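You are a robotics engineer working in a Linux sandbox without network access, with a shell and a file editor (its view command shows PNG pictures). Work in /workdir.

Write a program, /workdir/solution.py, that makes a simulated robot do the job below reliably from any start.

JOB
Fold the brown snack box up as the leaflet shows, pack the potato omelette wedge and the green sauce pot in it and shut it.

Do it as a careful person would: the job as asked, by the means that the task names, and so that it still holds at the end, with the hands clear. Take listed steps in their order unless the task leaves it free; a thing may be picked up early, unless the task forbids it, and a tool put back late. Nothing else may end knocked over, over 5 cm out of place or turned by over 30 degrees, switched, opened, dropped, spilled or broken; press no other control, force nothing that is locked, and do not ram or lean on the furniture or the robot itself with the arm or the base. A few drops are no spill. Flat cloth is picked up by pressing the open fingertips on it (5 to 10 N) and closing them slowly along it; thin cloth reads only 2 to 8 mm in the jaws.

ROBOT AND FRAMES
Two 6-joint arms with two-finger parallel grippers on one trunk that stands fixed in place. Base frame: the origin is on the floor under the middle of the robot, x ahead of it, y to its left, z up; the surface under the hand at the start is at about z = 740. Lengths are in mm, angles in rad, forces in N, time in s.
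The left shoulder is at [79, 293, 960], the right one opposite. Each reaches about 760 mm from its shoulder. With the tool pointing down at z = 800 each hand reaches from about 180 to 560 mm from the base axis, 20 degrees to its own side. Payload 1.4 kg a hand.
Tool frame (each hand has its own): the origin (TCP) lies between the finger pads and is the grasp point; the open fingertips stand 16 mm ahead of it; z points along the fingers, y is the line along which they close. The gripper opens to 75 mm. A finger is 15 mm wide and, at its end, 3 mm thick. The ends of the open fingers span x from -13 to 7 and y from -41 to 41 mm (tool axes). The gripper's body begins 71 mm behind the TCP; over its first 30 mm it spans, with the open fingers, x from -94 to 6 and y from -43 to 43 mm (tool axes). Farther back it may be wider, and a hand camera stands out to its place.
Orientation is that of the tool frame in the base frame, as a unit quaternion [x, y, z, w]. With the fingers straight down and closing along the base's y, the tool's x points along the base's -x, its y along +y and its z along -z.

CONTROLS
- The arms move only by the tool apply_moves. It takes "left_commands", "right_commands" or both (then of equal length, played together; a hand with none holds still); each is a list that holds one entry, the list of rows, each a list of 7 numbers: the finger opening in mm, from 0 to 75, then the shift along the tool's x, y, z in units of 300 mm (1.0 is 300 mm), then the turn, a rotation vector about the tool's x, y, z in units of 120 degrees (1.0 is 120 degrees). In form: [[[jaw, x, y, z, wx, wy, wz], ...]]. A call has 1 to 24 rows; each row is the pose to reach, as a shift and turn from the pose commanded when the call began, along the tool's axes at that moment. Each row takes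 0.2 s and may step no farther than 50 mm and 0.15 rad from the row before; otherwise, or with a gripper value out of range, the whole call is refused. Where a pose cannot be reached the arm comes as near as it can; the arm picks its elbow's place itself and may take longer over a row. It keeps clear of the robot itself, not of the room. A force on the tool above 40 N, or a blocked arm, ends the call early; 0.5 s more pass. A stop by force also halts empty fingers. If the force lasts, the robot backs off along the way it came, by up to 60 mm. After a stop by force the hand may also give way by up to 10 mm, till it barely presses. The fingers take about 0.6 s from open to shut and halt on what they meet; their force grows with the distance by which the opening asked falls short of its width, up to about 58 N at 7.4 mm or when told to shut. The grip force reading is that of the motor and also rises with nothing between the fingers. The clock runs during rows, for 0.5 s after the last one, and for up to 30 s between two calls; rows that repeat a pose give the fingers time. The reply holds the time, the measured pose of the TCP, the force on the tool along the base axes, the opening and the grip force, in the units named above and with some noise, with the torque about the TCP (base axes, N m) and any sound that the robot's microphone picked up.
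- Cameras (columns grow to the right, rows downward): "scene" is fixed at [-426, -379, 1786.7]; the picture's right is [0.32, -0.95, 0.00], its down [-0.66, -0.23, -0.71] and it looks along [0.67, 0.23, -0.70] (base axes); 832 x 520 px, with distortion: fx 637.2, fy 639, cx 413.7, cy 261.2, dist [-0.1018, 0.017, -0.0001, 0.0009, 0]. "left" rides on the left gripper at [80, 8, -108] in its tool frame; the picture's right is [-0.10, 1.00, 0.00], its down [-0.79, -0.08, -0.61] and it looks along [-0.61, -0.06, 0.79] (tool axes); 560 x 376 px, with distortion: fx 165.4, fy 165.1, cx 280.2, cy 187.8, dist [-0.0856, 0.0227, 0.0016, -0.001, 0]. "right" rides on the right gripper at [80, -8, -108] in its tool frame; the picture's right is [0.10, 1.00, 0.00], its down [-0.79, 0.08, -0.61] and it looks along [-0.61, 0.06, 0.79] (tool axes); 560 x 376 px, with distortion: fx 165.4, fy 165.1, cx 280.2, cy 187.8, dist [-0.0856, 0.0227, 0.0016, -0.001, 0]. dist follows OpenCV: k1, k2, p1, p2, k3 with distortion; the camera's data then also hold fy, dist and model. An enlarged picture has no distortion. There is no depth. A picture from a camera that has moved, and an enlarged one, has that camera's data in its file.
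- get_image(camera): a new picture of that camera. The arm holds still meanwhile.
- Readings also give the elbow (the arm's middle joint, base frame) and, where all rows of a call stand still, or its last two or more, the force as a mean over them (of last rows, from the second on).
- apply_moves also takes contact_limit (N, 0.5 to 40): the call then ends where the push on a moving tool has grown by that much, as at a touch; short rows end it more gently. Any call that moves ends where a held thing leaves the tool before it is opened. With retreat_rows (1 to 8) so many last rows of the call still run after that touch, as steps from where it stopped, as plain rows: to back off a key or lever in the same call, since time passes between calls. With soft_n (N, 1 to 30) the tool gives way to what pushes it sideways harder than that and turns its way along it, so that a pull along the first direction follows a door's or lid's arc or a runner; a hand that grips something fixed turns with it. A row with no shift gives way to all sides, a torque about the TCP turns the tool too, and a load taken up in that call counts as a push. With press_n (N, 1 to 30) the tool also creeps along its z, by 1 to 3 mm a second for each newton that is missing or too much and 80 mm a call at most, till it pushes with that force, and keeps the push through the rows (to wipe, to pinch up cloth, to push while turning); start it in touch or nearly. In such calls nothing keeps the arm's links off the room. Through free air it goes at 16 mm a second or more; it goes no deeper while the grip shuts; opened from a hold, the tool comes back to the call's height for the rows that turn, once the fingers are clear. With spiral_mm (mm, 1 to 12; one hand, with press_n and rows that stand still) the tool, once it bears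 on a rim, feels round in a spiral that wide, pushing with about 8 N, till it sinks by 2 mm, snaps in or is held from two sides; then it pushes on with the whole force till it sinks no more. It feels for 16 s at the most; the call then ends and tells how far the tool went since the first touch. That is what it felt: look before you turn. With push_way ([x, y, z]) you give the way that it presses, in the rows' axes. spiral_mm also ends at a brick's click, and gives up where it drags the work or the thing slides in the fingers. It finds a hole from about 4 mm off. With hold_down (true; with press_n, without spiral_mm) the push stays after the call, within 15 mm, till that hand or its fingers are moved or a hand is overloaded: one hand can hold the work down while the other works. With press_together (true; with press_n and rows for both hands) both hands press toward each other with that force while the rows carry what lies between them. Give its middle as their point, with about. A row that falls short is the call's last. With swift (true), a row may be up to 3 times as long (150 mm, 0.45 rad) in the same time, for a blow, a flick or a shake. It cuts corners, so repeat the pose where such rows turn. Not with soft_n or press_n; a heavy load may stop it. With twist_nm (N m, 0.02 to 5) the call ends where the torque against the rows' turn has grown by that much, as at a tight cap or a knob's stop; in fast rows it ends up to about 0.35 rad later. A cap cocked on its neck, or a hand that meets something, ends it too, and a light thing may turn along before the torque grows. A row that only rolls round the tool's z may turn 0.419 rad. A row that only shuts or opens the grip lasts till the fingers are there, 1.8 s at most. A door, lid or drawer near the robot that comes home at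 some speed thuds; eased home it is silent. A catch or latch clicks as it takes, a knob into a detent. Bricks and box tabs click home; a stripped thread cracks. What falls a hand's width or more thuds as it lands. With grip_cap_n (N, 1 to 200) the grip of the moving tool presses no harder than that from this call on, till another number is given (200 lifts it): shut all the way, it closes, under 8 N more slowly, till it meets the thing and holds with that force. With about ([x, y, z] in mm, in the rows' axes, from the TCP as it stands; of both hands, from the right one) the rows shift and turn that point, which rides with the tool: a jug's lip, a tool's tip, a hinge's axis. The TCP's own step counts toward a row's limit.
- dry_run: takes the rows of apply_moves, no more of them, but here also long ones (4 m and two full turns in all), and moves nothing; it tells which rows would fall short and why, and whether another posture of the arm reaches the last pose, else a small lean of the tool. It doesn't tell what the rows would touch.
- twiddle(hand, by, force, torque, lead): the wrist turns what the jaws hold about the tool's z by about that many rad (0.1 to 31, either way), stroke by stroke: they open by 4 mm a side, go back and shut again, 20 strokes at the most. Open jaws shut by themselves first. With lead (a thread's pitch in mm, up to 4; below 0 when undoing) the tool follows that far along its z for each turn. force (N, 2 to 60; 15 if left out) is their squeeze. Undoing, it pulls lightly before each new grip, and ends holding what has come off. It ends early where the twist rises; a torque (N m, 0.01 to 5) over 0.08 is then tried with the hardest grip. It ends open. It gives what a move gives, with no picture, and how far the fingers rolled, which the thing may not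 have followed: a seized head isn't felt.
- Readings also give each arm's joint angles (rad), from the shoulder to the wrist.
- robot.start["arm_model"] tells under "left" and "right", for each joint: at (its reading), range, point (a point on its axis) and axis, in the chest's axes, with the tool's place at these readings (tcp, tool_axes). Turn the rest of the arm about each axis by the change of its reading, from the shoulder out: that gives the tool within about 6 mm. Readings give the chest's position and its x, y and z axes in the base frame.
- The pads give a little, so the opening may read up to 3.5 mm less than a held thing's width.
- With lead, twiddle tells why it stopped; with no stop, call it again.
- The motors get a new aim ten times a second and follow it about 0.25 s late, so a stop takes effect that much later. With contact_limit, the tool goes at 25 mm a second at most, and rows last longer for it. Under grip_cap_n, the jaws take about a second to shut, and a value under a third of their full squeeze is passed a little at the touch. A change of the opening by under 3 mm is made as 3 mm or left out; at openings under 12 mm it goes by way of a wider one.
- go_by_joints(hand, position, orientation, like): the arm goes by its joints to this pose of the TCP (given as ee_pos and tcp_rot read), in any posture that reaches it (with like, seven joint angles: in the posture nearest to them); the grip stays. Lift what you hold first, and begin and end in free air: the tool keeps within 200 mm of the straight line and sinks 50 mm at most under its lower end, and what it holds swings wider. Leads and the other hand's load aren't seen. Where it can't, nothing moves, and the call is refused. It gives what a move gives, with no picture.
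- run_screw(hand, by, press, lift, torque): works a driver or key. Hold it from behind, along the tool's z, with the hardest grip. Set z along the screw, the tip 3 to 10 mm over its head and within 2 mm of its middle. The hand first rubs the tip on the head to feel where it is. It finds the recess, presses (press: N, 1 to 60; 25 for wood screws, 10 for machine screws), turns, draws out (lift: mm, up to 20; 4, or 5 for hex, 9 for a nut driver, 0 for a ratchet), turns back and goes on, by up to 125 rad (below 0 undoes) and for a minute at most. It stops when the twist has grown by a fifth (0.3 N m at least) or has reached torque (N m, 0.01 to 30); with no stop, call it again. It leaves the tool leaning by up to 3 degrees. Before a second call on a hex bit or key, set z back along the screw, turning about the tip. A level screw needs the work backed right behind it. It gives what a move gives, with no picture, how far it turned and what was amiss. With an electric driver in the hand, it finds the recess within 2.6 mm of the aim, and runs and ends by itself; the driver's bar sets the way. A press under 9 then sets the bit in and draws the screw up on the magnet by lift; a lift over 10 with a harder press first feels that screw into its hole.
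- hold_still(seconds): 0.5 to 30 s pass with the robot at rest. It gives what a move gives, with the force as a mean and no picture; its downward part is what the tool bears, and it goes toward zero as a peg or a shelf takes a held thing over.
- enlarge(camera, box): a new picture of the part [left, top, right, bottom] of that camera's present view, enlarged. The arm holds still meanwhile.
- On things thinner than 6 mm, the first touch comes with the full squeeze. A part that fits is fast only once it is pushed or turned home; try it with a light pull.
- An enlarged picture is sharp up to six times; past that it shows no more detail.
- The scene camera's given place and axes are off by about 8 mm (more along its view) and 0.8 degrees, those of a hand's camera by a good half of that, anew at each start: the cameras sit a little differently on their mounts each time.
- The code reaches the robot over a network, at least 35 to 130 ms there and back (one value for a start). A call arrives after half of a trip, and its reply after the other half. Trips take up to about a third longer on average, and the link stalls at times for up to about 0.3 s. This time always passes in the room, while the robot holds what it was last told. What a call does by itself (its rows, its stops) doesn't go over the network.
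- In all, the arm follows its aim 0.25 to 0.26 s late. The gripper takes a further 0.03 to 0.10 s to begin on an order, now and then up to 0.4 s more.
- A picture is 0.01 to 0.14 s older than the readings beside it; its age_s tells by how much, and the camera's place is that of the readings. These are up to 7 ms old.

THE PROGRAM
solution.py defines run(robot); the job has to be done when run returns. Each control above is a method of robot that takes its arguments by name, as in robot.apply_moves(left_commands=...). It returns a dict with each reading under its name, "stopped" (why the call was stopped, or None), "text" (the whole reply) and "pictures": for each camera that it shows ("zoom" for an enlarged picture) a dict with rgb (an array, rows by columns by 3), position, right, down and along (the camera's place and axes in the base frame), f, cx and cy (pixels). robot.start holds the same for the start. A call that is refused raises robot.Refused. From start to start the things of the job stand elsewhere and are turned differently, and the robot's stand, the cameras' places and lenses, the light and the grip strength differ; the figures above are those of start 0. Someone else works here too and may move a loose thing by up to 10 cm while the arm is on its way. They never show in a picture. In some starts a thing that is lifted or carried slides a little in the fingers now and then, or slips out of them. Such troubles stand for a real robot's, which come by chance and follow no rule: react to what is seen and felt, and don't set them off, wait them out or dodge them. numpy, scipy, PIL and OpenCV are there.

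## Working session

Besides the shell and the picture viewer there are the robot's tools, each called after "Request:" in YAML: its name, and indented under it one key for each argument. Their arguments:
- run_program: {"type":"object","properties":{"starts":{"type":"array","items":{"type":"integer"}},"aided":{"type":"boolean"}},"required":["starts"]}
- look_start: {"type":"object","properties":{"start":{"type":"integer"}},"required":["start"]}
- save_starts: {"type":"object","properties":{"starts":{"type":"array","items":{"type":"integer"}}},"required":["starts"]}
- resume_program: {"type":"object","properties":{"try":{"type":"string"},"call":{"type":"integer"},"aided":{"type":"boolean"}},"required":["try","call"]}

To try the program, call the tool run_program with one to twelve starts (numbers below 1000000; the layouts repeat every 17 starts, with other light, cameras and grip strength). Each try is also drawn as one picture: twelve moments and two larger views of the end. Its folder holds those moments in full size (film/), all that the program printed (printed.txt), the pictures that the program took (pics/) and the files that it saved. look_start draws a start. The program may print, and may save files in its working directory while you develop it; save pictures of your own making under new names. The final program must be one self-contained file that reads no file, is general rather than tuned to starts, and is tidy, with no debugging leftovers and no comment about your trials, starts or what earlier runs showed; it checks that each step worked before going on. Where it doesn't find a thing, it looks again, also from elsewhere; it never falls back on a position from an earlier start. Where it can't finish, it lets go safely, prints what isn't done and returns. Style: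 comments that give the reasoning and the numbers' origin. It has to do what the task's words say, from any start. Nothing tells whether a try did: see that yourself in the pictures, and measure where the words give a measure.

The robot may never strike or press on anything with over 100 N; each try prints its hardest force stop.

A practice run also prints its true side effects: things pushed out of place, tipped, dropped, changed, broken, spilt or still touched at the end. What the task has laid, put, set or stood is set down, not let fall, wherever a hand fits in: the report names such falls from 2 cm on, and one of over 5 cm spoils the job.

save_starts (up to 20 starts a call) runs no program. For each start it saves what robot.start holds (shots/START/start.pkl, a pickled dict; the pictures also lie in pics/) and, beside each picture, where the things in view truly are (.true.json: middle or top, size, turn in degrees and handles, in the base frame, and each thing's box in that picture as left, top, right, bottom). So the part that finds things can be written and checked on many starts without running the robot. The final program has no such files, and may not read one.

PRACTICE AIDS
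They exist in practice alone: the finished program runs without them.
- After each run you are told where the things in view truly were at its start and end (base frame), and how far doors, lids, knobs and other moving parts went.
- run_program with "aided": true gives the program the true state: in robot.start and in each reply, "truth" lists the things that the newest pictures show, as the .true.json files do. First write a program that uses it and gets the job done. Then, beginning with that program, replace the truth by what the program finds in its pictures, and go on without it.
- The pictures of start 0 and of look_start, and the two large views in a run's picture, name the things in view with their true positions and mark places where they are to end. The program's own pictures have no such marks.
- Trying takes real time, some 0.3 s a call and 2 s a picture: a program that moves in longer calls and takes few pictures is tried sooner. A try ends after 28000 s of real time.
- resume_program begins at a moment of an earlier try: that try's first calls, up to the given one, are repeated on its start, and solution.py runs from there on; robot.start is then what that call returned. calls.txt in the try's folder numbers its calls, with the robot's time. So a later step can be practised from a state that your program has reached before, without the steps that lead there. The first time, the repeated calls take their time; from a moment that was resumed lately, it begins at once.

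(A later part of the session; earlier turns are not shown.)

```bash
cd /workdir/dev; cat steps.py aid.py e13.py e14.py e15.py sim.py mk.sh; ls ../runs | tail -8
```

```text
GRID=grid((0,12,24,36,46))
def level(leans=(0,15,28,40),rolls=24):
    """orientations with both fingertips at one height"""
    return np.array([axes(-UP,[math.cos(r),math.sin(r),0])@rv([0,rad(l),0]) for l in sorted({*leans,*(-l for l in leans)}) for r in np.arange(rolls)*2*np.pi/rolls])
LEVEL=level()
def lean(R): return np.degrees(np.arccos(np.clip(-R[...,2,2],-1,1)))
def shift(T,d):
    T=T.copy(); T[...,:3,3]+=d; return T
def low(R,jaw=0):
    """how far the lowest corner of the fingertips lies under their middle"""
    return 5.5*abs(R[...,2,0])+(jaw/2+1.5)*abs(R[...,2,1])
def outline(T,jaw):
    z=np.arange(0,62,2.); t=np.interp(z,[0,30,72],[2,7,23]); x0=-np.interp(z,[0,45,62],[5,45,65]); one=np.ones_like(z)
    X=np.concatenate([np.c_[x,s*(jaw/2+w),-z] for s in(1,-1) for x,w in((6*one,t),(x0,t*.6),(6*one,0*t),(x0,0*t))])
    return X@np.swapaxes(T[...,:3,:3],-1,-2)+T[...,None,:3,3]
def to_touch(T,jaw,name,F,d):
    """slide the hands T along d till the fingers just touch the panel's outer face or its edge; also how far up the finger that is"""
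    X=app(inv(F),outline(T,jaw)); d=F[:3,:3].T@d; lo,hi=BOUNDS[name]; t=-X[...,2]/d[2]; Q=X[...,:2]+t[...,None]*d[:2]
    t=np.where(((Q>lo-1)&(Q<hi+1)).all(-1),t,-99); far=t.max(-1)
    return shift(T,np.where(far>-99,far,0)[...,None]*(F[:3,:3]@d)),t.argmax(-1)%31*2.
def crease(n):
    """frame on a crease of the flat blank, x across the panel; and the panel's width"""
    _,p,d,poly=PANELS[n]; mid=np.mean(poly,0); p=mid+np.dot(p-mid,d)*np.array(d)
    return pose([*p,0],axes(UP,[*d,0])),((poly-p)@d).max()
class Folder(Planner):
    def way(s,v): return s.B[:3,:3]@np.asarray(v,float)
    def clear(s,h):
        if gap(s.arm[h].des,s.home(h))[0]>1: s.travel(h,s.home(h))
    def holds(s,spots):
        P=np.array([[x,y,CARD] for x,y in spots]); R=np.tile(LEVEL,(len(P),1,1)); P=np.repeat(P,len(LEVEL),0); P[:,2]+=low(R)
        T=s.B@poses(P,R); return np.stack([shift(T,UP*75),T],1)
    def press(s,h,T,force=14,jaw=60):
        s.travel(h,shift(T,UP*75),jaw); s.go({h:[shift(T,UP*8),shift(T,UP*4),T]+[(T,jaw,-UP*force*k) for k in(.3,.6,1)]})
    def release(s,h,up=75):
        a=s.arm[h]; s.go({h:[a.des,shift(a.des,UP*8),shift(a.des,UP*up)]},hold=0)
    def drag(s,h,goal):
        T=s.holds([(0,0),(0,-30),(0,30)]); T=np.concatenate([T,(goal@inv(s.B)@T)[:,1:]],1)
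        i,m=s.choose(h,T[:,:2],75,cost=lean(T[:,0])*.1-4*np.minimum(s.margin(h,T[:,1:],75,B=s.B@pose(UP*999)),0),)
        s.press(h,T[i,1],14,75); F=unit(T[i,2,:3,3]-T[i,1,:3,3])*5-UP*14
        s.go({h:[(T[i,1],75,F),(T[i,2],75,F),(T[i,2],75,F),(T[i,2],75,-UP*10)]},step=12,turn=.05); s.release(h)
    def pinch_paths(s,n,top,tilt):
        C,L=crease(n); out=[]
        for y in(0,-25,25):
            for flip in(1,-1):
                R=rv([0,rad(tilt),0])@axes(-UP,[0,flip,0]); T=pose([L+4-37.5,y,.8],R)
                out.append([shift(T,UP*75),T]+[about([L-66,y,0],[0,-rad(k),0])@T for k in(top/2,top+3)])
        return s.B@C@np.array(out)
    def pinch(s,h,n,tilt=3):
        a=s.arm[h]; C,L=crease(n); C=s.B@C
        for top in(40,34,28,22):
            T=s.pinch_paths(n,top,tilt); i,m=s.choose(h,T,75,cost=np.repeat([0,1,1],2),touch=(n,))
            if m>-4: break
        T=T[i,1]; s.press(h,T,22,75); a.jaw=44; s.go({h:[(T,44,-UP*22)]},hold=4,grip_cap_n=7); w=a.opening
        T=shift(T,C[:3,0]*(C[:3,0]@(a.true()-T)[:3,3])); p=T[:3,3]-C[:3,0]*w/2
        s.go({h:[(about(p,-C[:3,1]*rad(k))@T,44,-UP*16) for k in(3,6,9,*np.arange(top+3,10,-5)[::-1])]},hold=3); print(w,end=' '); show(s,h,s.B,'lifted'); ok=a.opening>48
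        T=a.des; a.jaw=min(a.opening+7,75); s.go({h:[(T,None,-UP*8),(T,None,-UP*3),T,shift(T,UP*6),shift(T,UP*70)]},grip_cap_n=200,hold=0)
        return ok,w
    def pair(s,h,T,jaw,cost,angs,touch,spots,hjaw=50,what=''):
        """a stroke for the hand h and a hold for the other that leave each other the most room"""
        o=s.other(h); best=None; m=s.margin(h,T,jaw,angs=angs,touch=touch,rival=None); score=np.minimum(m,15)+4*np.minimum(m,0)-cost; H=s.holds(spots)
        mh=np.min([s.margin(o.name,H,hjaw,rival=None)]+[s.margin(o.name,H[:,1:],hjaw,angs=[k],rival=None) for k in angs[1:]],0); sh=np.minimum(mh,15)+4*np.minimum(mh,0)-lean(H[:,0])*.1
        J=np.argsort(-sh)[:250]; Y=spheres(o,H[J,-1],hjaw)[2]
        for i in np.argsort(-score)[:25]:
            c=apart(spheres(s.arm[h],T[i],jaw)[2][:,None],Y).min(0)
            v=score[i]+sh[J]+.5*np.minimum(c,25)+4*np.minimum(c,0); j=v.argmax()
            if best is None or v[j]>best[0]: best=v[j],i,J[j],(m[i],mh[J[j]],c[j])
        _,i,j,m=best; f=lambda T:f"z{(s.B[:3,:3].T@T[:3,2]).round(1).tolist()} x{(s.B[:3,:3].T@T[:3,0]).round(1).tolist()} p{app(inv(s.B),T[:3,3]).round()}"
        print(what,h,f(T[i,-1]),'hold',f(H[j,-1]),np.round(m),{k:round(v[0]) for k,v in s.margin(h,T[i:i+1],jaw,angs=angs,touch=touch,rival=None,parts=True).items() if v[0]<15})
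        return i,H[j,1]
    def flat_pose(s,n,y,R,k):
        C,L=crease(n); u=np.array([cosd(k),0,sind(k)]); bite=np.interp(k,[15,55,90],[8,10,15]); P=np.array([0,y,.8])+L*u-bite*(UP if k<80 else u)
        P=app(C,P)+0*R[...,0]; P[...,2]=np.maximum(P[...,2],2+low(R)); d=C[:3,:3]@([1,0,0] if k<115 else [sind(k),0,-cosd(k)])
        return s.B@to_touch(poses(P,R),0,n,frames({n:k})[n],d)[0],s.way(d)
    def sweep(s,h,W,force,parts=4):
        T,d=W[0][:2]; s.travel(h,shift(T,UP*75+d*12),0); s.go({h:[shift(T,d*12+UP*6),shift(T,d*12),T]},step=10,hold=0)
        for part in np.array_split(np.arange(len(W)),parts):
            s.go({h:[(W[i][0],W[i][2] if len(W[i])>2 else 0,-force(i/len(W))*W[i][1]) for i in part]},hold=0); show(s,h,s.B)
    def fold(s,h,n,y,spots,peak=170,wait=10):
        o=s.other(h).name; k0=s.ang[n]; d=crease(n)[0][:3,0]
        R=GRID; X=outline(poses(np.zeros(3),R),0); adv=lambda lo,hi:np.where((X[...,2]>lo-low(R)[:,None])&(X[...,2]<hi-low(R)[:,None]),-X@d,-99).max(1)
        over=adv(-1,16)-adv(-1,4); R=R[over<2.6]; over=over[over<2.6]
        K=[k0,k0,50,90,125,peak]; T=np.stack([s.flat_pose(n,y,R,k)[0] for k in K],1); T[:,0]=shift(T[:,0],UP*60+s.way(d*15))
        i,H=s.pair(h,T,0,lean(R)*.05+over*2,[{n:k} for k in K],(n,),spots,what=n)
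        s.clear(h); s.press(o,H,16,50); K=[k0,*np.arange(peak,k0+3,-7)[::-1]]; W=[s.flat_pose(n,y,R[i],k) for k in K]
        s.sweep(h,W,lambda t:1+4*t,2); s.r.hold_still(seconds=wait)
        back=[T for (T,_),k in zip(W,K) if k>65][::-2]
        s.go({h:back+[shift(back[-1],s.way(d*8)+UP*70)]},hold=0); s.release(o); print(angs(s.o))
    def ear_pose(s,n,R,k):
        F=frames({**s.ang,n:k})[n]; sx=1 if n=='ear+' else -1; P=app(F,[sx*92,59.6+43,0])+0*R[...,0]; P[...,2]=np.maximum(P[...,2],6+low(R)); d=-F[:3,2]*[1,1,0]
        T,up=to_touch(poses(P,R),0,n,F,unit(d)); return s.B@T,s.way(unit(d)),up
    def ear(s,h,n,peak=122):
        o=s.other(h).name; k0=s.ang[n]; K=[k0,k0,30,70,105,peak]; R=GRID; Q=[s.ear_pose(n,R,k) for k in K]
        T=np.stack([q[0] for q in Q],1); T[:,0]=shift(T[:,0],UP*75+Q[0][1]*12); up=np.array([q[2] for q in Q]).T
        i,H=s.pair(h,T,0,lean(R)*.05+up@[0,.03,.05,.03,.03,.05],[{n:k} for k in K],(n,),[(x,y) for x in(0,-25,25) for y in(-35,-95,-150)],what=n); print(up[i])
        s.clear(h); s.press(o,H,16,50); K=[k0,*np.arange(peak,k0+3,-10)[::-1]]; W=[s.ear_pose(n,R[i],k)[:2] for k in K]
        s.sweep(h,W,lambda t:1,2); s.r.hold_still(seconds=2)
        back=[T for (T,_),k in zip(W,K) if k>50][::-2]
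        s.go({h:back+[shift(back[-1],UP*80)]},hold=0); s.release(o); print(angs(s.o))
    def front_path(s,flip,side):
        """the rear fingertip leads the inner wall up, over and down"""
        f0,g0=s.ang['front'],s.ang['top']+s.ang['inner']; g1=max(g0+10,45); out=[]
        for f,g in [(f,np.interp(f,[f0,91],[g0,g1])) for f in np.linspace(f0,91,max(2,round((91-f0)/6)))]+[(91,g) for g in np.arange(g1+9,130,9)]:
            ang={'front':f,'top':g/2,'inner':g/2}; F=frames(ang)['inner']; P=app(F,[0,129+np.interp(f+g,[20,100],[48,42]),0]); n=-F[:3,2]
            tilt=np.interp(f+g,[60,120,180],[48,40,0]); jaw=np.interp(P[2],[45,95],[0,45]) if f<90 else 45; jaw=0 if jaw<12 else jaw
            R=rv([-rad(tilt),0,0])@axes(-UP,[flip,0,0])@rv([0,rad(side),0]); c=R[:,1]*np.sign(R[1,1])
            if f+g<50: n=unit([0,1,-(f+g)/50]); P[2]=max(P[2]-np.interp(f+g,[20,50],[10,0]),3+low(R))
            if g<=95: T=to_touch(pose(P+c*jaw/2,R),jaw,'inner',F,n)[0]
            else: T=pose([0,65-22.5,62-40*math.tan(rad(g-90))+low(R)],R)
            out.append((T,n if g<90 else UP,jaw,ang))
        return out
    def front(s,h):
        o=s.other(h).name; alts=[s.front_path(flip,side) for flip in(1,-1) for side in(0,10,-10,20,-20)]; pick=np.linspace(0,len(alts[0])-1,8).round().astype(int)
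        T=s.B@np.array([[A[k][0] for k in pick] for A in alts]); A=alts[0]
        ears=lambda k:{e:max(s.ang[e],k['front']) for e in('ear+','ear-')}
        i,H=s.pair(h,T,np.array([A[k][2] for k in pick]),np.tile([0,2,2,5,5],2),[{**A[k][3],**ears(A[k][3])} for k in pick],('front','top','inner','ear+','ear-'),[(x,y) for x in(0,-25,25) for y in(-25,-45)],what='front')
        s.clear(h); s.press(o,H,18,50); W=[(s.B@T,s.way(n),jaw) for T,n,jaw,_ in alts[i]]
        T=W[0][0]; s.travel(h,shift(T,s.way([0,25,60])),0); s.go({h:[shift(T,s.way([0,25,6])),shift(T,s.way([0,25,0])),T]},step=10,hold=0); show(s,h,s.B,'under')
        for part in np.array_split(np.arange(len(W)),9):
            s.go({h:[(W[i][0],W[i][2],-1.5*W[i][1]) for i in part]},hold=0); show(s,h,s.B)
        T=W[-1][0]; at=lambda w:shift(T,s.way([0,22.5-w/2-2,-6]))
        s.go({h:[(at(w),w) for w in(45,38,31,24,17,12)]},hold=1); show(s,h,s.B,'closing')
        s.go({h:[(at(6),0)]},hold=6,grip_cap_n=25); show(s,h,s.B,'shut'); print([l for l in s.o['text'].split('\n') if 'sound' in l or 'click' in l])
        s.go({h:[(at(6),30),(at(6),30),shift(at(6),UP*90)]},grip_cap_n=200); s.release(o); print(angs(s.o))
def truth(o): return {t['name'].replace('brown snack box ','').replace('brown snack ',''):t for t in o.get('truth',[])}
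SHORT={'right ear':'ear-','left ear':'ear+','right side wall':'wall-','left side wall':'wall+','front wall':'front','wall top':'top','inner wall':'inner','back wall':'back','lid':'lid','lid flap':'flap'}
def tang(o): return {SHORT[n]:t['now'] for n,t in truth(o).items() if n in SHORT and 'now' in t}
def angs(o):
    b=truth(o).get('box',{})
    return ' '.join(f"{n}={a:.0f}" for n,a in sorted(tang(o).items()) if abs(a)>.6)+' box %d %d %d %d t%d'%(*b.get('centre',[0]*3),b.get('yaw',0),b.get('tilt',0))
def boxT(o):
    b=truth(o)['box']; return pose([*b['centre'][:2],740],rv([0,0,np.radians(b['yaw']-180)]))
def show(g,h,B,tag=''):
    a=g.arm[h]; T=inv(B)@a.true(); D=inv(B)@a.des
    print(tag,h[0],'p',T[:3,3].round(),'err',(T[:3,3]-D[:3,3]).round(),'jaw',round(a.opening),'G',round(a.grip),'|',angs(g.o),*[l for l in g.o['text'].split('\n') if 'sound' in l or 'click' in l])
def setup(robot):
    k=min(CAL,key=lambda s:np.linalg.norm(np.array(CAL[s]['start']['right_ee_pos'])-robot.start['right_ee_pos'])) if 'START' not in globals() else START
    g=Folder(robot,CAL[k]['start']); g.setup()
    for h,a in g.arm.items(): a.cal=np.array(CAL[k][h]); a.des=a.true()
    if 'START' in globals(): g.o=robot.get_image(camera='scene')
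    see(g); return g
def see(g):
    T=truth(g.o); g.B=boxT(g.o); g.ang.update(tang(g.o))
    if 'box' in T:
        P=[(t['pivot'],n) for n,t in T.items() if n in('left side wall','right side wall','front wall','back wall')]
        Q={'left side wall':(81,0),'right side wall':(-81,0),'front wall':(0,62),'back wall':(0,-62)}
        if len(P)>2: g.B[:2,3]=np.mean([np.array(p[:2])-g.B[:2,:2]@Q[n] for p,n in P]+[g.B[:2,3]],0)
    for n,k,r in(('green sauce pot','pot',28),('potato omelette wedge','wedge',40)):
        if n in T: g.things[k]=(np.array(T[n]['centre']),r)
    if 'leaflet' in T:
        t=T['leaflet']; L=pose([*t['centre'][:2],740],rv([0,0,rad(t['yaw'])]))
        if app(inv(L),g.B[:3,3])[1]>0: L=L@pose([0,0,0],rv([0,0,np.pi]))
        g.leaflet=L@pose([0,-96.5,0])
def run(robot):
    g=setup(robot); goal=pose([395,-70,740],rv([0,0,rad(-20)])); F=17
    for h,n,flip in(('right','wall-',-1),('left','inner',1),('right','wall+',-1)):
      g.clear(g.other(h).name); a=g.arm[h]; C0,L=crease(n)
      for name,pre,tilt,cap in(('V1',0,2.5,7),('V2',1,1.8,7),('V3',1,3,7),('V4',0,3.7,7),('V5',0,2.5,11)):
        line=[]; first=True
        if gap(g.B,goal)[0]>14: g.drag(h,goal)
        for rep in range(4):
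            see(g); C=g.B@C0; at=lambda t,x=L+3.5-37.5:C@pose([x,-20*(n=='wall+'),.8],rv([0,rad(t),0])@axes(-UP,[0,flip,0])); T=at(tilt)
            if first: g.travel(h,shift(T,UP*50),75); first=False
            if pre:
                P=at(3); g.go({h:[shift(P,UP*8),(shift(P,UP*4),75),(P,75),(P,75,-UP*4),(P,75,-UP*7),(P,75,-UP*7),(at(3,L+3.5-36),72,-UP*7),(at(3,L+3.5-34.5),69,-UP*7),(at(3,L+3.5-34.5),69,-UP*7)]+[(at(tilt,L+3.5-34.5),69,-UP*(7+(F-7)*k)) for k in(.3,.6,1)]}); T=at(tilt,L+3.5-34.5)
            else: g.go({h:[shift(T,UP*8),(shift(T,UP*4),75),(T,75),(T,75,-UP*F*.3),(T,75,-UP*F*.6),(T,75,-UP*F)]})
            a.jaw=44; g.go({h:[(T,44,-UP*F)]},hold=4,grip_cap_n=cap); w=a.opening
            T=shift(T,C[:3,0]*(C[:3,0]@(a.true()-T)[:3,3])); p=T[:3,3]-C[:3,0]*w/2
            g.go({h:[(about(p,-C[:3,1]*rad(k))@T,44,-UP*F) for k in np.linspace(0,tilt+5.5,9)[1:]]},hold=2)
            k=tang(g.o).get(n,-1)+tang(g.o).get('top',0)*(n=='inner'); s=f"{w:.0f}>{a.opening:.0f}{'OK' if k>3 else '--'}{k:.0f}"
            T=a.des; a.jaw=min(a.opening+7,75); g.go({h:[(T,None,-UP*8),(T,None,-UP*3),T,shift(T,UP*6),shift(T,UP*30)]},grip_cap_n=200,hold=0)
            r=tang(g.o).get(n,0)+tang(g.o).get('top',0)*(n=='inner'); line.append(s+(f' r{r:.1f}' if r>.3 else ''))
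        print(n,name,' | '.join(line))
      g.release(h,50)
def run(robot):
    g=setup(robot); g.clear('left')
    g.drag('right',pose([388,-70,740],rv([0,0,rad(-25)]))); see(g); print(angs(g.o))
    for n in('wall+','wall-','inner'):
        h='right' if n!='inner' else 'left'; g.clear(g.other(h).name)
        for tilt in(3,4.3,5.5,2):
            ok,w=g.pinch(h,n,tilt); see(g); print(angs(g.o))
            if ok: break
    for n,y in(('wall+',-15),('wall-',15)):
        g.fold('right',n,y,[(x,y) for x in(0,-25,25) for y in(95,-100,-150)]); see(g)
    for n in('ear+','ear-'):
        g.clear('right'); g.ear('left',n); see(g)
    g.front('left')
def run(robot):
    g=setup(robot); g.clear('left'); h='right'; a=g.arm[h]
    g.drag('right',pose([365,-110,740],rv([0,0,rad(-25)]))); see(g); g.clear(h)
    H=g.holds([(-20,100)]); i,m=g.choose('left',H,50,cost=lean(H[:,0])*.1); g.press('left',H[i,1],25,50); see(g)
    n='wall+'; C,L=crease(n); C=g.B@C; d=C[:3,0]
    for name,x,ln,jaw in(('xface',-1,0,0),('xface',-1,-6,0),('side',0,0,0),('side',0,10,0),('side',0,25,0),('pad',0,-7,40),('pad',0,-14,40),('corner',-.7,0,0),('corner',-.7,-8,0)):
        R=C[:3,:3]@rv([0,rad(ln),0])@axes(-UP,[x,-math.sqrt(1-x*x),0]); line=[]
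        X=outline(pose([0,0,0],R),jaw); X=X[X[:,2]<X[:,2].min()+2.5]; off=np.array([*(d[:2]*(X@d).min()),X[:,2].min()])
        T=pose(app(C,[L,-15,0])-off,R); g.travel(h,shift(T,UP*40+d*8),jaw)
        for S,down in((4,3),(8,3),(8,7)):
            g.go({h:[shift(T,d*8+UP*8),shift(T,d*6+UP*2),(shift(T,d*5),jaw,-UP*down),(shift(T,d*2),jaw,-UP*down-d*down*.5)]+[(T,jaw,-UP*down-d*(down*.7+S*k)) for k in(.3,.6,1)]},hold=1); e=app(inv(C),a.true()[:3,3])-app(inv(C),T[:3,3])
            g.go({h:[(T,jaw,-UP*down*.4-d*S),(T,jaw,-d*S)]+[(shift(T,UP*z),jaw,-d*S) for z in(2,4,6,8)]},hold=1); e2=app(inv(C),a.true()[:3,3])-app(inv(C),T[:3,3])
            w=tang(g.o).get(n,-1); line.append(f"S{S}d{down} x{e[0]:.0f}>{e2[0]:.0f} z{e[2]:.0f}>{e2[2]:.0f} w{w:.1f}")
            g.go({h:[(shift(T,UP*8),jaw),shift(T,UP*14+d*10)]},hold=1); w=tang(g.o).get(n,0)
            if w>.4:
                P=shift(T,-d*15+UP*CARD); g.go({h:[shift(P,UP*20),(P,jaw,-UP*6),shift(P,UP*14)]}); line[-1]+=f" r{w:.1f}/{tang(g.o).get(n,0):.1f}"
        print(name,ln,' | '.join(line),truth(g.o)['box']['centre']); g.release(h,40)
    g.release('left')
# kinematic stand-in for the robot: checks that the code runs
import sys,json,time
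exec(open('../solution.py').read())
class Fake:
    def __init__(s,k):
        s.start=pickle.load(open(f'../shots/{k}/start.pkl','rb')); T={}
        for c in('scene','left','right'):
            for t in json.load(open(f'../shots/{k}/pics/000_{c}.true.json'))['things']: T[t['name']]=t
        s.start['truth']=list(T.values()); s.o=dict(s.start); s.a={h:Arm(h,s.start) for h in HANDS}; s.n=0
    def apply_moves(s,**kw):
        s.n+=1; s.o=dict(s.o,stopped=None,text='')
        for h in HANDS:
            if h+'_commands' in kw:
                r=kw[h+'_commands'][0][-1]; a=s.a[h]; T=pose(s.o[h+'_ee_pos'],quat(s.o[h+'_tcp_rot']))@pose(np.array(r[1:4])*300,rv(np.array(r[4:])*rad(120)))
                from scipy.spatial.transform import Rotation
                s.o[h+'_ee_pos']=T[:3,3].tolist(); s.o[h+'_tcp_rot']=Rotation.from_matrix(T[:3,:3]).as_quat().tolist(); s.o[h+'_opening']=r[0]
                s.o[h+'_joint angles']=np.insert(solve(a,T@pose([0,0,16]))[0],2,0).tolist()
        return s.o
    class Refused(Exception): pass
    def go_by_joints(s,**k): return s.o
    def hold_still(s,**k): return s.o
    def get_image(s,**k): return s.o
_see=see; STATE={}
def see(g):
    _see(g); g.ang.update({k:v for k,v in STATE.items() if k!='B'}); g.B=STATE.get('B',g.B)
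def hook(name,f):
    old=getattr(Folder,name)
    def new(s,*a,**k):
        r=old(s,*a,**k); f(*a); return True,60
    setattr(Folder,name,new)
hook('drag',lambda h,B:STATE.update(B=B)); hook('pinch',lambda h,n,*a:STATE.update({n:14})); hook('fold',lambda h,n,*a:STATE.update({n:88})); hook('ear',lambda h,n:STATE.update({n:70})); hook('front',lambda h:STATE.update({'ear+':90,'ear-':90,'front':90,'top':90,'inner':90}))
def show(*a): pass
def angs(o): return ''
t=time.time(); r=Fake(int(sys.argv[1])); run(r); print('calls',r.n,'cpu',round(time.time()-t))
#!/bin/bash
cat core.py plan.py steps.py aid.py cal.py "$@" > ../solution.py
021_start4
022_start16
023_start16
024_start16
025_start16
025_start8
026_start16
026_start8
```

```bash
cd /workdir/dev; cat vis.py; cat t9.py t10.py t11.py t12.py; cat mont.py; ls ../shots/0 ../shots/0/pics; cat ../shots/16/pics/*scene*.true.json | head -120
```

```text
from base import *
CARD=1.6
def _sym(*half): return [(x,y) for x,y in half]+[(-x,y) for x,y in half[::-1]]
def _side(s):
    wall=[(s*81,-59.6),(s*142.6,-59.6),(s*142.6,59.6),(s*81,59.6)]
    ear=[(s*82.5,59.6),(s*141.2,59.6),(s*141.2,99.5),(s*131.5,118.8),(s*82.5,118.8)]
    return wall[::s],ear[::s]
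# name: parent, point on the crease, direction away from the crease, outline (anticlockwise)
PANELS={
 'floor':(None,None,None,_sym((81,-62),(81,62))),
 'wall+':('floor',(81,0),(1,0),_side(1)[0]), 'wall-':('floor',(-81,0),(-1,0),_side(-1)[0]),
 'ear+':('wall+',(0,59.6),(0,1),_side(1)[1]), 'ear-':('wall-',(0,59.6),(0,1),_side(-1)[1]),
 'front':('floor',(0,62),(0,1),_sym((82,62),(82,124))),
 'top':('front',(0,124),(0,1),_sym((78.7,124),(78.7,129))),
 'inner':('top',(0,129),(0,1),_sym((78.5,129),(75.5,188.2))),
 'back':('floor',(0,-62),(0,-1),_sym((80.6,-124),(80.6,-62))),
 'lid':('back',(0,-124),(0,-1),_sym((77.2,-241),(77.2,-124))),
 'flap':('lid',(0,-241),(0,-1),_sym((61.4,-294.6),(73.1,-241))),
}
HINGES=[n for n in PANELS if n!='floor']
def frames(ang):
    M={'floor':np.eye(4)}
    for n in HINGES:
        par,p,d,_=PANELS[n]; p=np.array([*p,CARD/2]); R=rv(np.cross([*d,0],[0,0,1])*np.radians(ang.get(n,0)))
        M[n]=M[par]@pose(p-R@p,R)
    return M
def app(T,X): return np.asarray(X)@T[:3,:3].T+T[:3,3]
def _samples(gap=5):
    S=[]
    for k,(n,(par,p,d,poly)) in enumerate(PANELS.items()):
        P=np.array(poly,float)
        for a,b in zip(P,np.roll(P,-1,0)):
            L=np.linalg.norm(b-a); t=(b-a)/L; out=np.array([t[1],-t[0]])
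            if L<12: continue
            for s in np.linspace(3,L-3,int(L/gap)):
                x=a+t*s
                if n=='inner' and out[1]>.9 and 24<abs(x[0])<65:
                    if not 30<abs(x[0])<59: continue
                    x=x+[0,2]
                hinge=-1
                for j,(m,(par2,p2,d2,_)) in enumerate(PANELS.items()):
                    if (m==n or par2==n) and p2 is not None and abs((x-p2)@d2)<.1: hinge=j
                S.append((k,hinge,*x,*t))
    return np.array(S)
SAMPLES=_samples(); NAMES=list(PANELS)
def hits(M,eye,X):
    """distance along eye->X (1 at X) to each panel, inf where missed; box frame"""
    out=np.full((len(PANELS),len(X)),np.inf)
    for k,n in enumerate(NAMES):
        I=inv(M[n]); e=app(I,eye); d=app(I,X)-e
        s=(CARD/2-e[2])/np.where(abs(d[:,2])<1e-9,1e-9,d[:,2]); q=e[:2]+s[:,None]*d[:,:2]
        P=np.array(PANELS[n][3],float); E=np.roll(P,-1,0)-P
        inside=((E[:,0]*(q[:,None,1]-P[:,1])-E[:,1]*(q[:,None,0]-P[:,0]))>=0).all(1)&(s>0)
        out[k,inside]=s[inside]
    return out
class View:
    def __init__(s,p):
        s.rgb=p['rgb']; U,_,V=np.linalg.svd(np.array([p['right'],p['down'],p['along']]).T)
        s.T=pose(p['position'],U@V); s.f=np.array([p['f'],p.get('fy',p['f'])]); s.c=np.array([p['cx'],p['cy']])-.5
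        s.dist=p.get('dist',np.zeros(5)); s.h,s.w=s.rgb.shape[:2]
        g=np.log(cv2.GaussianBlur(s.rgb.astype('f4'),(0,0),.7)+8)
        s.feat=np.dstack([2*g[...,1]-g[...,0]-g[...,2],g[...,0]-g[...,1],g[...,1]])
    def pix(s,c):
        z=np.maximum(c[...,2],1e-3); x=np.clip(c[...,0]/z,-2.6,2.6); y=np.clip(c[...,1]/z,-2.6,2.6)
        k1,k2,p1,p2,k3=s.dist; r=x*x+y*y; d=1+r*(k1+r*(k2+r*k3))
        return np.stack([x*d+2*p1*x*y+p2*(r+2*x*x),y*d+p1*(r+2*y*y)+2*p2*x*y],-1)*s.f+s.c
    def ray(s,uv):
        K=np.array([[s.f[0],0,s.c[0]],[0,s.f[1],s.c[1]],[0,0,1]])
        p=cv2.undistortPointsIter(np.array(uv,float).reshape(-1,1,2),K,np.array(s.dist,float),None,None,(3,30,1e-6))[:,0]
        return np.c_[p,np.ones(len(p))]
    def inside(s,uv,m=2): return (uv[...,0]>m)&(uv[...,1]>m)&(uv[...,0]<s.w-1-m)&(uv[...,1]<s.h-1-m)
    def read(s,uv,img=None):
        return cv2.remap(s.feat if img is None else img,uv[...,0].astype('f4'),uv[...,1].astype('f4'),cv2.INTER_LINEAR,borderMode=cv2.BORDER_REPLICATE)
    def top(s,T,xs,ys,z=0):
        """features on a grid of the plane z of the frame T (given in camera axes)"""
        X=np.stack([*np.meshgrid(xs,ys),np.full((len(ys),len(xs)),z)],-1); c=app(T,X); uv=s.pix(c)
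        return s.read(uv),s.inside(uv)&(c[...,2]>10)
def draw(v,C,ang={},scale=2,extra=None):
    im=cv2.resize(v.rgb,None,fx=scale,fy=scale); M=frames(ang); k=SAMPLES[:,0].astype(int)
    X=np.c_[SAMPLES[:,2:4],np.full(len(k),CARD/2)]; X=np.array([app(M[NAMES[i]],x) for i,x in zip(k,X)])
    vis=hits(M,inv(C)[:3,3],X).min(0)>.98; c=app(C,X)
    for u in v.pix(c)[vis&(c[:,2]>10)]: cv2.circle(im,tuple(int(round(a)) for a in (u+.5)*scale-.5),1,(255,0,0),-1)
    if extra is not None:
        for u in extra: cv2.circle(im,tuple(int(round(a)) for a in (u+.5)*scale-.5),1,(0,0,255),-1)
    return im[...,::-1]
KS=SAMPLES[:,0].astype(int)
def small(d): return pose(d[:3],rv(d[3:]))
def place(M,k,X):
    A=np.array([M[n] for n in NAMES])[k]; return np.einsum('nij,nj->ni',A[:,:3,:3],X)+A[:,:3,3]
def outline(v,C,ang):
    """the edge points that this camera should see: panel, flat place, pixel, outward normal, card behind?"""
    M=frames(ang); eye=inv(C)[:3,3]; A=np.array([M[n] for n in NAMES])[KS]
    X=np.c_[SAMPLES[:,2:4],np.full(len(KS),CARD/2)]; P=place(M,KS,X)
    t=np.einsum('nij,nj->ni',A[:,:3,:2],SAMPLES[:,4:6]); nz=A[:,:3,2]; out=np.cross(t,nz)
    look=P-eye; dist=np.linalg.norm(look,axis=1); look/=dist[:,None]
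    side=np.cross(t,look); side/=np.linalg.norm(side,axis=1)[:,None]+1e-9; side*=np.sign((side*out).sum(1))[:,None]
    X[:,2]+=np.sign((side*nz).sum(1))*CARD/2
    c=app(C,place(M,KS,X)); uv=v.pix(c); d=v.pix(c+t@C[:3,:3].T)-uv
    n=np.c_[d[:,1],-d[:,0]]; n/=np.linalg.norm(n,axis=1)[:,None]+1e-9
    n*=np.sign(((v.pix(c+side@C[:3,:3].T)-uv)*n).sum(1))[:,None]
    px=dist/v.f[0]
    near=hits(M,eye,P-out*.5); near[KS,np.arange(len(KS))]=np.inf
    beyond=hits(M,eye,P+side*np.maximum(2.5,3*px)[:,None]).min(0)
    fold=np.array([0]+[abs(ang.get(h,0)) for h in HINGES]+[99])[SAMPLES[:,1].astype(int)]
    ok=(c[:,2]>15)&v.inside(uv,4)&(near.min(0)>1-2.5/dist)&(abs((side*out).sum(1))>.12)&(fold>25)
    return dict(k=KS[ok],X=X[ok],uv=uv[ok],n=n[ok],behind=(beyond[ok]-1)*dist[ok],px=px[ok],hinge=SAMPLES[ok,1]>=0)
def measure(v,E,R):
    s=np.arange(-R-4,R+5.); t=E['n'][:,::-1]*[1,-1]
    uv=E['uv'][:,None]+s[None,:,None]*E['n'][:,None]
    F=sum(v.read(uv+a*t[:,None]) for a in(-2,-1,0,1,2))/5
    inn=(F[:,0:-8]+F[:,1:-7]+F[:,2:-6])/3; out=(F[:,6:-2]+F[:,7:-1]+F[:,8:])/3
    dY=inn[...,0]-out[...,0]
    ok=(dY>.045)&(out[...,2]>inn[...,2]-.9)&(inn[...,2]>4.0)&(inn[...,0]<v.Y+.15)&(inn[...,0]>v.Y-.09)&v.inside(uv[:,4:-4],2)
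    sc=np.where(ok,np.minimum(dY,.25),0)*(1-.4*(s[4:-4]/R)**2); j=sc.argmax(1); i=np.arange(len(j))
    d=(inn-out)[i,j]*[1,2,0]
    W=F[i[:,None],j[:,None]+np.arange(9)]; p=(W*d[:,None]).sum(-1); p=(p-p[:,7:].mean(1,keepdims=True))/(p[:,:2].mean(1,keepdims=True)-p[:,7:].mean(1,keepdims=True)+1e-9)
    off=s[4:-4][j]+np.clip(p[:,1:8],-.2,1.2).sum(1)-3.5
    return off,(sc[i,j]>0)&np.isinf(E['behind'])
def fit_cam(v,C,ang={},Rs=(22,14,8,4,3),sig=(12,.06)):
    C0=C; d=np.zeros(6); M=frames(ang); W0=np.diag([sig[0]**-2]*3+[sig[1]**-2]*3)
    X=np.array([[x,y,CARD] for x in np.linspace(-70,70,9) for y in np.linspace(-250,170,22)]); c=app(C,X); uv=v.pix(c); f=v.read(uv[None])[0][v.inside(uv)&(c[:,2]>10)]
    v.Y=np.median(f[f[:,2]>4.3,0])
    for R in Rs:
        C=small(d)@C0; E=outline(v,C,ang); off,ok=measure(v,E,R)
        P=place(M,E['k'][ok],E['X'][ok]); n=E['n'][ok]; z=E['uv'][ok]+off[ok,None]*n
        f=lambda d:((v.pix(app(small(d)@C0,P))-z)*n).sum(1)
        for it in range(4):
            r=f(d); J=np.array([(f(d+e)-r)/e.sum() for e in np.diag([.1]*3+[5e-4]*3)]).T
            w=1/(1+(r/(R/2/1.6**it+.2))**2)**2
            H=J.T@(J*w[:,None])+W0; d=d-np.linalg.solve(H,J.T@(w*r)+W0@d)
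    r=f(d); return small(d)@C0,dict(n=int((abs(r)<1).sum()),tot=int(np.isinf(E['behind']).sum()),rms=float(np.sqrt(np.mean(r[abs(r)<1]**2))),H=H,z=z,P=P,nrm=n,r=r)
from core import *
exec(open('aid.py').read()); exec(open('cal.py').read())
import vis
out=pickle.load(open('calfit.pkl','rb'))
for s,(M,B,D,mount) in out.items():
  for hh in HANDS:
    a=Arm(hh,CAL[s]['start']); a.cal=np.array(CAL[s][hh]); E=[]
    for kind,h,sg,q,Tm,v,C,i in D:
        if h!=hh or kind!='wide' or i['n']<150: continue
        a.q=q[J6]; a.way=sg; a.Tr=Tm@pose([0,0,16]); T=B@pose([0,0,0],rv([0,0,CAL[s]['yaw']]))@inv(C)@inv(a.mount@small(a.cal[6:12])); E.append(T[:3,3]-a.true()[:3,3])
    print(s,hh,np.mean(E,0),np.std(E,0))
from core import *
import vis
D=pickle.load(open('../runs/016_start8/hand.pkl','rb')); ims=[]
for k,pl in((0,'xz'),(1,'xz'),(2,'yz'),(3,'yz'),(4,'yz')):
    o,Tc,T,j=D[2*k]; v0=vis.View(next(iter(o['pictures'].values()))); v=vis.View(next(iter(D[2*k+1][0]['pictures'].values()))); C=Tc@inv(v0.T)@v.T
    a=np.arange(-150,130,.6); z=np.arange(-300,15,.6); A,Z=np.meshgrid(a,z)
    X=np.stack([A,0*A,Z],-1) if pl=='xz' else np.stack([0*A+(5 if k<4 else -44),A,Z],-1)
    uv=v.pix(app(inv(C)@T,X)); im=v.read(uv,v.rgb); im=(255*(im/255.)**.55).astype('u1')[...,::-1].copy()
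    for t in range(-140,130,20): cv2.line(im,(int((t+150)/.6),0),(int((t+150)/.6),999),(0,0,255) if t==0 else (255,160,0),1) if t%40==0 else 0
    for t in range(-280,10,40): cv2.line(im,(0,int((t+300)/.6)),(999,int((t+300)/.6)),(0,0,255) if t==0 else (255,160,0),1)
    print(app(inv(T),C[:3,3])); ims.append(im)
cv2.imwrite('../pics/m.png',np.hstack(ims))
for f in('core','aid','cal','plan'): exec(open(f+'.py').read())
class R: start=pickle.load(open('../shots/4/start.pkl','rb'))
g=Planner(R); g.setup(); rng=np.random.default_rng(0)
for h,a in g.arm.items():
    a.cal=np.array(CAL[4][h])
    for _ in range(3):
        q=np.array([0,.7,1.3,.8,1.5,0])+rng.uniform(-.6,.6,6); T=a.real(q,0)[0]; print(((solve(a,T)[0]-q)*1000).round(0))
a=g.arm['right']
for cam in(-1,1):
  for l in(0,10,20,30,40,45,50):
    r=np.arange(150,800,5.); T=poses(np.c_[60+r,0*r-300,0*r+745],axes([sind(l),0,-cosd(l)],[-1,0,0])@rv([0,0,0 if cam<0 else 1.57])); ok=solve(a,T)[1]>0; print(cam,l,r[ok].min(),r[ok].max())
exec(open('../solution.py').read())
import re
out=pickle.load(open('../runs/019_start4/probe.pkl','rb'))
class R: start=pickle.load(open('../shots/4/start.pkl','rb'))
g=Planner(R); g.setup()
names=['f']*(FINGER.sum())+['body']*9+['cyl']*3+['stalk']*4+['cam','j5a','j5b','K','K2']+['fore']*5+['up']*4
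def pts(a,T):
    q,sl,X=spheres(a,T,75); F,P,A=a.fk(q)
    return dict(tcp=app(T,[0,0,-16]),body=app(T,[-44,0,-90]),W=app(T,[-44,0,-182]),K=P[3],cam=app(T,[80,0,-124]))
for kind,W,t,L in out:
    m=re.search(r'\(row (\d+): (.*?); short by ([\d.]+)',t)
    a=g.arm['right']
    if not m: continue
    k=int(m[1])-1; d=np.linalg.norm(W[1][:3,3]-W[0][:3,3]); T=between(W[0],W[1],k-float(m[3])/d); why=m[2]
    if k==0 or 'meet' not in why: continue
    if kind=='beam':
        print(k,m[3],' '.join(f'{n}{p.round().astype(int).tolist()}' for n,p in pts(a,T).items()))
    else:
        A,B=pts(a,T),pts(g.arm['left'],L); D={(i,j):np.linalg.norm(A[i]-B[j]) for i in A for j in B}
        q,sl,X=spheres(a,T,75);Y=spheres(g.arm['left'],L,75)[2]; E=np.linalg.norm(X[:,None]-Y,axis=-1)-RADII[:,None]-RADII
        print(k,m[3],round(E.min()),[(i+'-'+j,round(D[i,j])) for i,j in sorted(D,key=D.get)[:4]])
import sys, numpy as np, cv2
# usage: mont.py out cols width files...
out,cols,w=sys.argv[1],int(sys.argv[2]),int(sys.argv[3])
ims=[cv2.imread(f) for f in sys.argv[4:]]
ims=[cv2.resize(i,(w,int(i.shape[0]*w/i.shape[1])),interpolation=cv2.INTER_AREA) for i in ims]
h=max(i.shape[0] for i in ims)
ims=[np.pad(i,((0,h-i.shape[0]),(0,0),(0,0))) for i in ims]
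for i,f in zip(ims,sys.argv[4:]): cv2.putText(i,f.split('/')[-1][:-4],(4,14),0,.45,(0,255,255),1)
while len(ims)%cols: ims.append(ims[0]*0)
cv2.imwrite(out,np.vstack([np.hstack(ims[r:r+cols]) for r in range(0,len(ims),cols)]))
../shots/0:
pics
start.pkl

../shots/0/pics:
000_left.json
000_left.png
000_left.true.json
000_right.json
000_right.png
000_right.true.json
000_scene.json
000_scene.png
000_scene.true.json
{"time_s": 0.0, "things": [{"name": "brown snack box", "centre": [454.0, -51.0, 741.0], "size": [162.0, 124.0, 2.0], "yaw": 165.0, "tilt": 0, "foot_top_z": [740.0, 742.0], "box": [349, 225, 441, 326]}, {"name": "potato omelette wedge", "centre": [543.0, 170.0, 752.0], "size": [75.0, 49.0, 24.0], "yaw": -49.0, "tilt": 0, "foot_top_z": [740.0, 764.0], "box": [255, 278, 283, 322]}, {"name": "brown snack box inside", "top": [454.0, -53.0, 742.0], "size": [136.0, 91.0], "yaw": 165.0}, {"name": "green sauce pot", "centre": [644.0, 100.0, 752.0], "size": [54.0, 54.0, 25.0], "yaw": -161.0, "tilt": 0, "foot_top_z": [740.0, 765.0], "box": [253, 221, 283, 250]}, {"name": "brown snack box lid flap", "centre": [383.0, -310.0, 741.0], "handles": [[378.0, -329.0, 741.0]], "moves": "turns", "axis": [-0.96, 0.27, 0.0], "pivot": [390.0, -284.0, 741.0], "now": 0.0, "shut_open": [90.0, 0.0], "box": [500, 197, 555, 267]}, {"name": "leaflet", "centre": [599.0, -357.0, 873.0], "size": [420.0, 193.0, 265.0], "yaw": -139.0, "tilt": 0, "foot_top_z": [740.0, 1005.0], "box": [364, -2, 629, 201]}, {"name": "brown snack box lid", "centre": [406.0, -228.0, 741.0], "moves": "turns", "axis": [-0.96, 0.27, 0.0], "pivot": [421.0, -171.0, 741.0], "now": -0.0, "shut_open": [90.0, 0.0], "box": [443, 198, 532, 290]}, {"name": "brown snack box back wall", "centre": [429.0, -141.0, 741.0], "moves": "turns",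 "axis": [-0.96, 0.27, 0.0], "pivot": [438.0, -111.0, 741.0], "now": -0.0, "shut_open": [90.0, 0.0], "box": [411, 215, 474, 303]}]}
```

View /workdir/start0/pics/000_scene.png

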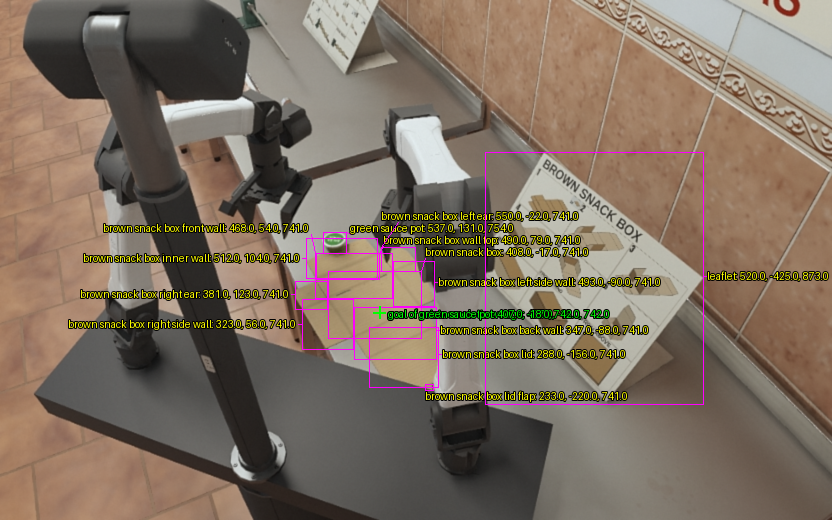

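```bash
cd /workdir; ls runs/026_start16 runs/026_start16/film; tail -30 runs/026_start16/printed.txt; tail -30 runs/026_start8/printed.txt; tail -20 runs/025_start16/printed.txt; diff <(cd dev; cat core.py plan.py steps.py aid.py cal.py e15.py) solution.py | head -5 | cut -c1-200
```

```text
runs/026_start16:
calls.txt
film
film.png
pics
printed.txt
solution.py

runs/026_start16/film:
00_0s.png
01_27s.png
02_71s.png
03_102s.png
04_134s.png
05_173s.png
06_245s.png
07_308s.png
08_386s.png
09_483s.png
10_679s.png
11_794s.png
A 65>64OK r6/4.8 | 61>60OK r8/6.5 | 59>59OK r9/6.8 | 60>58OK r9/7.3 | 58>58OK r10/6.8 | 60>57OK r9/7.4
B 65>62OK r11/7.5 | 64>61OK r10/7.3 | 67>63OK r10/7.4 | 66>62OK r10/7.6 | 68>64OK r11/7.4 | 66>58OK r10/7.5
C 65>62OK r11/7.4 | 65>58OK r11/7.5 | 63>59OK r10/7.5 | 65>58OK r10/7.4 | 65>59OK r10/7.9 | 65>59OK r11/7.5
D 64>60OK r11/7.5 | 59>58OK r10/8.1 | 61>58OK r11/8.4 | 64>60OK r12/7.5 | 64>58OK r10/7.6 | 63>60OK r10/8.0
E 70>63OK r11/7.7 | 66>62OK r11/7.9 | 64>58OK r11/7.6 | 61>55OK r10/7.5 | 67>63OK r11/8.2 | 65>57OK r11/7.6
G 55>55OK r10/7.5 | 57>53OK r10/7.3 | 54>54OK r9/7.5 | 57>56OK r9/7.6 | 55>54OK r10/7.9 | 53>53OK r10/7.4
H 65>58OK r10/7.6 | 64>58OK r10/7.5 | 65>58OK r10/7.3 | 64>57OK r10/7.6 | 66>46-- r10/7.6 | 64>49-- r11/7.3
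A 61>60OK r5/4.6 | 58>58OK r7/6.2 | 58>57OK r8/7.1 | 57>57OK r9/7.4 | 59>59OK r10/7.1 | 57>57OK r10/6.9
STOP stopped in row 12 (right hand): the force on the tool passed its limit at 40 N (the readings are from after the stop); the commanded pose is now the measured one []
B 64>61OK r10/7.5 | 64>61OK r11/7.6 | 61>61OK r11/8.7 | 65>61OK r12/7.4 | 65>61OK r11/8.2 | 65>60-- r11/6.9
C 66>64OK r12/8.8 | 63>58OK r12/7.7 | 65>64OK r11/7.6 | 66>61OK r11/7.7 | 66>64OK r11/8.1 | 65>64OK r12/8.9
D 65>58OK r12/7.8 | 61>58OK r11/8.6 | 64>60OK r12/7.9 | 61>54OK r11/7.6 | 61>58OK r11/8.2 | 64>60OK r11/7.7
STOP stopped in row 7 (right hand): the force on the tool passed its limit at 40 N (the readings are from after the stop); the commanded pose is now the measured one []
E 65>58OK r11/7.7 | 64>59OK r11/7.6 | 59>58OK r10/8.0 | 64>60OK r11/1.1 | 49>42-- r6/6.6 | 64>61OK r10/7.0
G 58>57OK r7/6.9 | 55>55OK r7/7.1 | 56>55OK r9/7.2 | 56>56OK r9/7.4 | 57>56OK r9/7.5 | 57>56OK r9/7.2
STOP stopped in row 8 (right hand): the force on the tool passed its limit at 40 N (the readings are from after the stop); the commanded pose is now the measured one []
H 66>60OK r10/7.4 | 64>60OK r11/7.5 | 67>63OK r11/8.2 | 66>60OK r11/8.1 | 67>58OK r11/7.9 | 55>55OK r8/4.0
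Traceback (most recent call last):
  File "solution.py", line 415, in run
    if gap(g.B,goal)[0]>30: g.release(h); g.drag('right',goal)
                            ~~~~~~~~~^^^
  File "solution.py", line 292, in release
    a=s.arm[h]; s.go({h:[a.des,shift(a.des,UP*8),shift(a.des,UP*up)]},hold=0)
                ~~~~^^^^^^^^^^^^^^^^^^^^^^^^^^^^^^^^^^^^^^^^^^^^^^^^^^^^^^^^^
  File "solution.py", line 91, in go
    if e>4: raise RuntimeError(f'UNREACH {h} {w[0][:3,3]} {round(e)} {q.round(2).tolist()}')
            ^^^^^^^^^^^^^^^^^^^^^^^^^^^^^^^^^^^^^^^^^^^^^^^^^^^^^^^^^^^^^^^^^^^^^^^^^^^^^^^^
RuntimeError: UNREACH right [ 347.9 -499.7 1007.1] 27 [-0.55, 0.49, 1.02, 1.54, 1.58, -0.54]
412,428c412,431
<     g=setup(robot); g.clear('left'); h='right'; a=g.arm[h]
<     g.drag('right',pose([365,-110,740],rv([0,0,rad(-25)]))); see(g); g.clear(h)
<     H=g.holds([(-20,100)]); i,m=g.choose('left',H,50,cost=lean(H[:,0])*.1); g.press('left',H[i,1],25,50); see(g)
<     n='wall+'; C,L=crease(n); C=g.B@C; d=C[:3,0]
```

```bash
cd /workdir/dev; sed -i "s/('right','wall-',-1)/('right','wall-',1)/" e13.py; ./mk.sh e13.py; python sim.py 16 2>&1 | tail -5 | cut -c1-200
```

```text
wall+ V2 44>44---1 | 44>44---1 | 44>44---1 | 44>44---1
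wall+ V3 44>44---1 | 44>44---1 | 44>44---1 | 44>44---1
wall+ V4 44>44---1 | 44>44---1 | 44>44---1 | 44>44---1
wall+ V5 44>44---1 | 44>44---1 | 44>44---1 | 44>44---1
calls 266 cpu 2
```

Request:
run_program:
  starts: [16]
  aided: true

```text
start 16: the program ran to its end; ended at 787 s after 276 calls; force stops 0; side effects: none; picture: runs/027_start16/film.png
truly, at the start (base frame, mm): brown snack box middle [454.0, -51.0, 741.0], turned 165.0 degrees; potato omelette wedge middle [543.0, 170.0, 752.0], turned -49.0 degrees; brown snack box inside top [454.0, -53.0, 742.0], turned 165.0 degrees; green sauce pot middle [644.0, 100.0, 752.0], turned -161.0 degrees; brown snack box lid flap middle [383.0, -310.0, 741.0], turned to 0.0 degrees (shut 90.0, open 0.0); leaflet middle [599.0, -357.0, 873.0], turned -139.0 degrees; brown snack box lid middle [406.0, -228.0, 741.0], turned to -0.0 degrees (shut 90.0, open 0.0); brown snack box back wall middle [429.0, -141.0, 741.0], turned to -0.0 degrees (shut 90.0, open 0.0)
truly, at the end (base frame, mm): brown snack box middle [387.0, -52.0, 741.0], turned 159.0 degrees; potato omelette wedge middle [543.0, 170.0, 752.0], turned -49.0 degrees; brown snack box inside top [386.0, -53.0, 742.0], turned 159.0 degrees; green sauce pot middle [644.0, 100.0, 752.0], turned -161.0 degrees; brown snack box left side wall middle [491.0, -92.0, 741.0], turned to 0.2 degrees (shut 90.0, open 0.0); brown snack box left ear middle [523.0, -9.0, 741.0], turned to 0.4 degrees (shut 90.0, open 0.0); brown snack box back wall middle [353.0, -139.0, 741.0], turned to 0.0 degrees (shut 90.0, open 0.0); brown snack box front wall middle [420.0, 35.0, 741.0], turned to 0.0 degrees (shut 90.0, open 0.0); brown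 snack box wall top middle [432.0, 66.0, 741.0], turned to -0.1 degrees (shut 90.0, open 0.0); brown snack box lid middle [322.0, -223.0, 741.0], turned to -0.0 degrees (shut 90.0, open 0.0); brown snack box inner wall middle [443.0, 97.0, 741.0], turned to 0.2 degrees (shut 90.0, open 0.0); brown snack box right side wall middle [282.0, -12.0, 741.0], turned to 0.1 degrees (shut 90.0, open 0.0); leaflet middle [599.0, -357.0, 873.0], turned -139.0 degrees; brown snack box right ear middle [314.0, 71.0, 741.0], turned to 0.5 degrees (shut 90.0, open 0.0); brown snack box lid flap middle [291.0, -303.0, 741.0], turned to 0.0 degrees (shut 90.0, open 0.0)
truly, parts that move: brown snack box lid flap turns from 90 (shut) to 0 (open) degrees: 0 at the start, 0 to 0 on the way, 0 at the end; brown snack box lid turns from 90 (shut) to 0 (open) degrees: -0 at the start, -0.1 to -0 on the way, -0 at the end; brown snack box back wall turns from 90 (shut) to 0 (open) degrees: -0 at the start, -0 to -0 on the way, 0 at the end; brown snack box right ear turns from 90 (shut) to 0 (open) degrees: -0 at the start, -0 to 0.9 on the way, 0.5 at the end; brown snack box inner wall turns from 90 (shut) to 0 (open) degrees: -0 at the start, -0.1 to 7.9 on the way, 0.2 at the end; brown snack box wall top turns from 90 (shut) to 0 (open) degrees: -0 at the start, -0.4 to 3.8 on the way, -0.1 at the end; brown snack box front wall turns from 90 (shut) to 0 (open) degrees: -0 at the start, -0 to 0.2 on the way, 0 at the end; brown snack box right side wall turns from 90 (shut) to 0 (open) degrees: -0 at the start, -0 to 6.6 on the way, 0.1 at the end
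wall- V1 55>55OK6 | 56>56OK6 | 55>55OK6 | 57>57OK6
wall- V2 65>65OK6 r0.4 | 64>60OK6 | 64>58OK5 | 64>61OK6 r0.4
wall- V3 47>46---0 | 52>44---0 | 46>44---0 | 52>52OK6
wall- V4 48>44---0 | 57>54OK6 | 47>43---0 | 58>50OK7
wall- V5 57>57OK6 | 57>55OK6 | 57>57OK6 | 56>56OK6
inner V1 70>67OK6 r2.0 | 69>66OK7 r1.9 | 69>68OK7 r1.8 | 70>67OK8 r1.6
inner V2 65>64OK7 r1.8 | 65>62OK7 r1.3 | 65>60OK7 | 64>62OK6 r0.7
inner V3 52>49OK6 | 45>44--0 | 47>46--0 | 47>43--0
inner V4 68>68OK6 r2.1 | 53>53OK8 | 56>53OK6 | 66>63OK6 r2.1
inner V5 62>62OK7 r0.6 | 61>61OK6 r0.6 | 70>66OK6 r2.2 | 61>58OK8
wall+ V1 67>67OK7 | 60>60OK7 | 64>64OK7 | 63>62OK7
wall+ V2 64>64OK7 r0.4 | 64>64OK7 | 66>49--1 r0.6 | 65>45--0
wall+ V3 51>43---0 | 52>51OK6 | 49>44---0 | 48>43---0
wall+ V4 54>45---0 | 55>43---0 | 58>55OK7 | 57>54OK6
wall+ V5 66>65OK7 | 65>46--0 | 59>57OK6 | 61>60OK7
```

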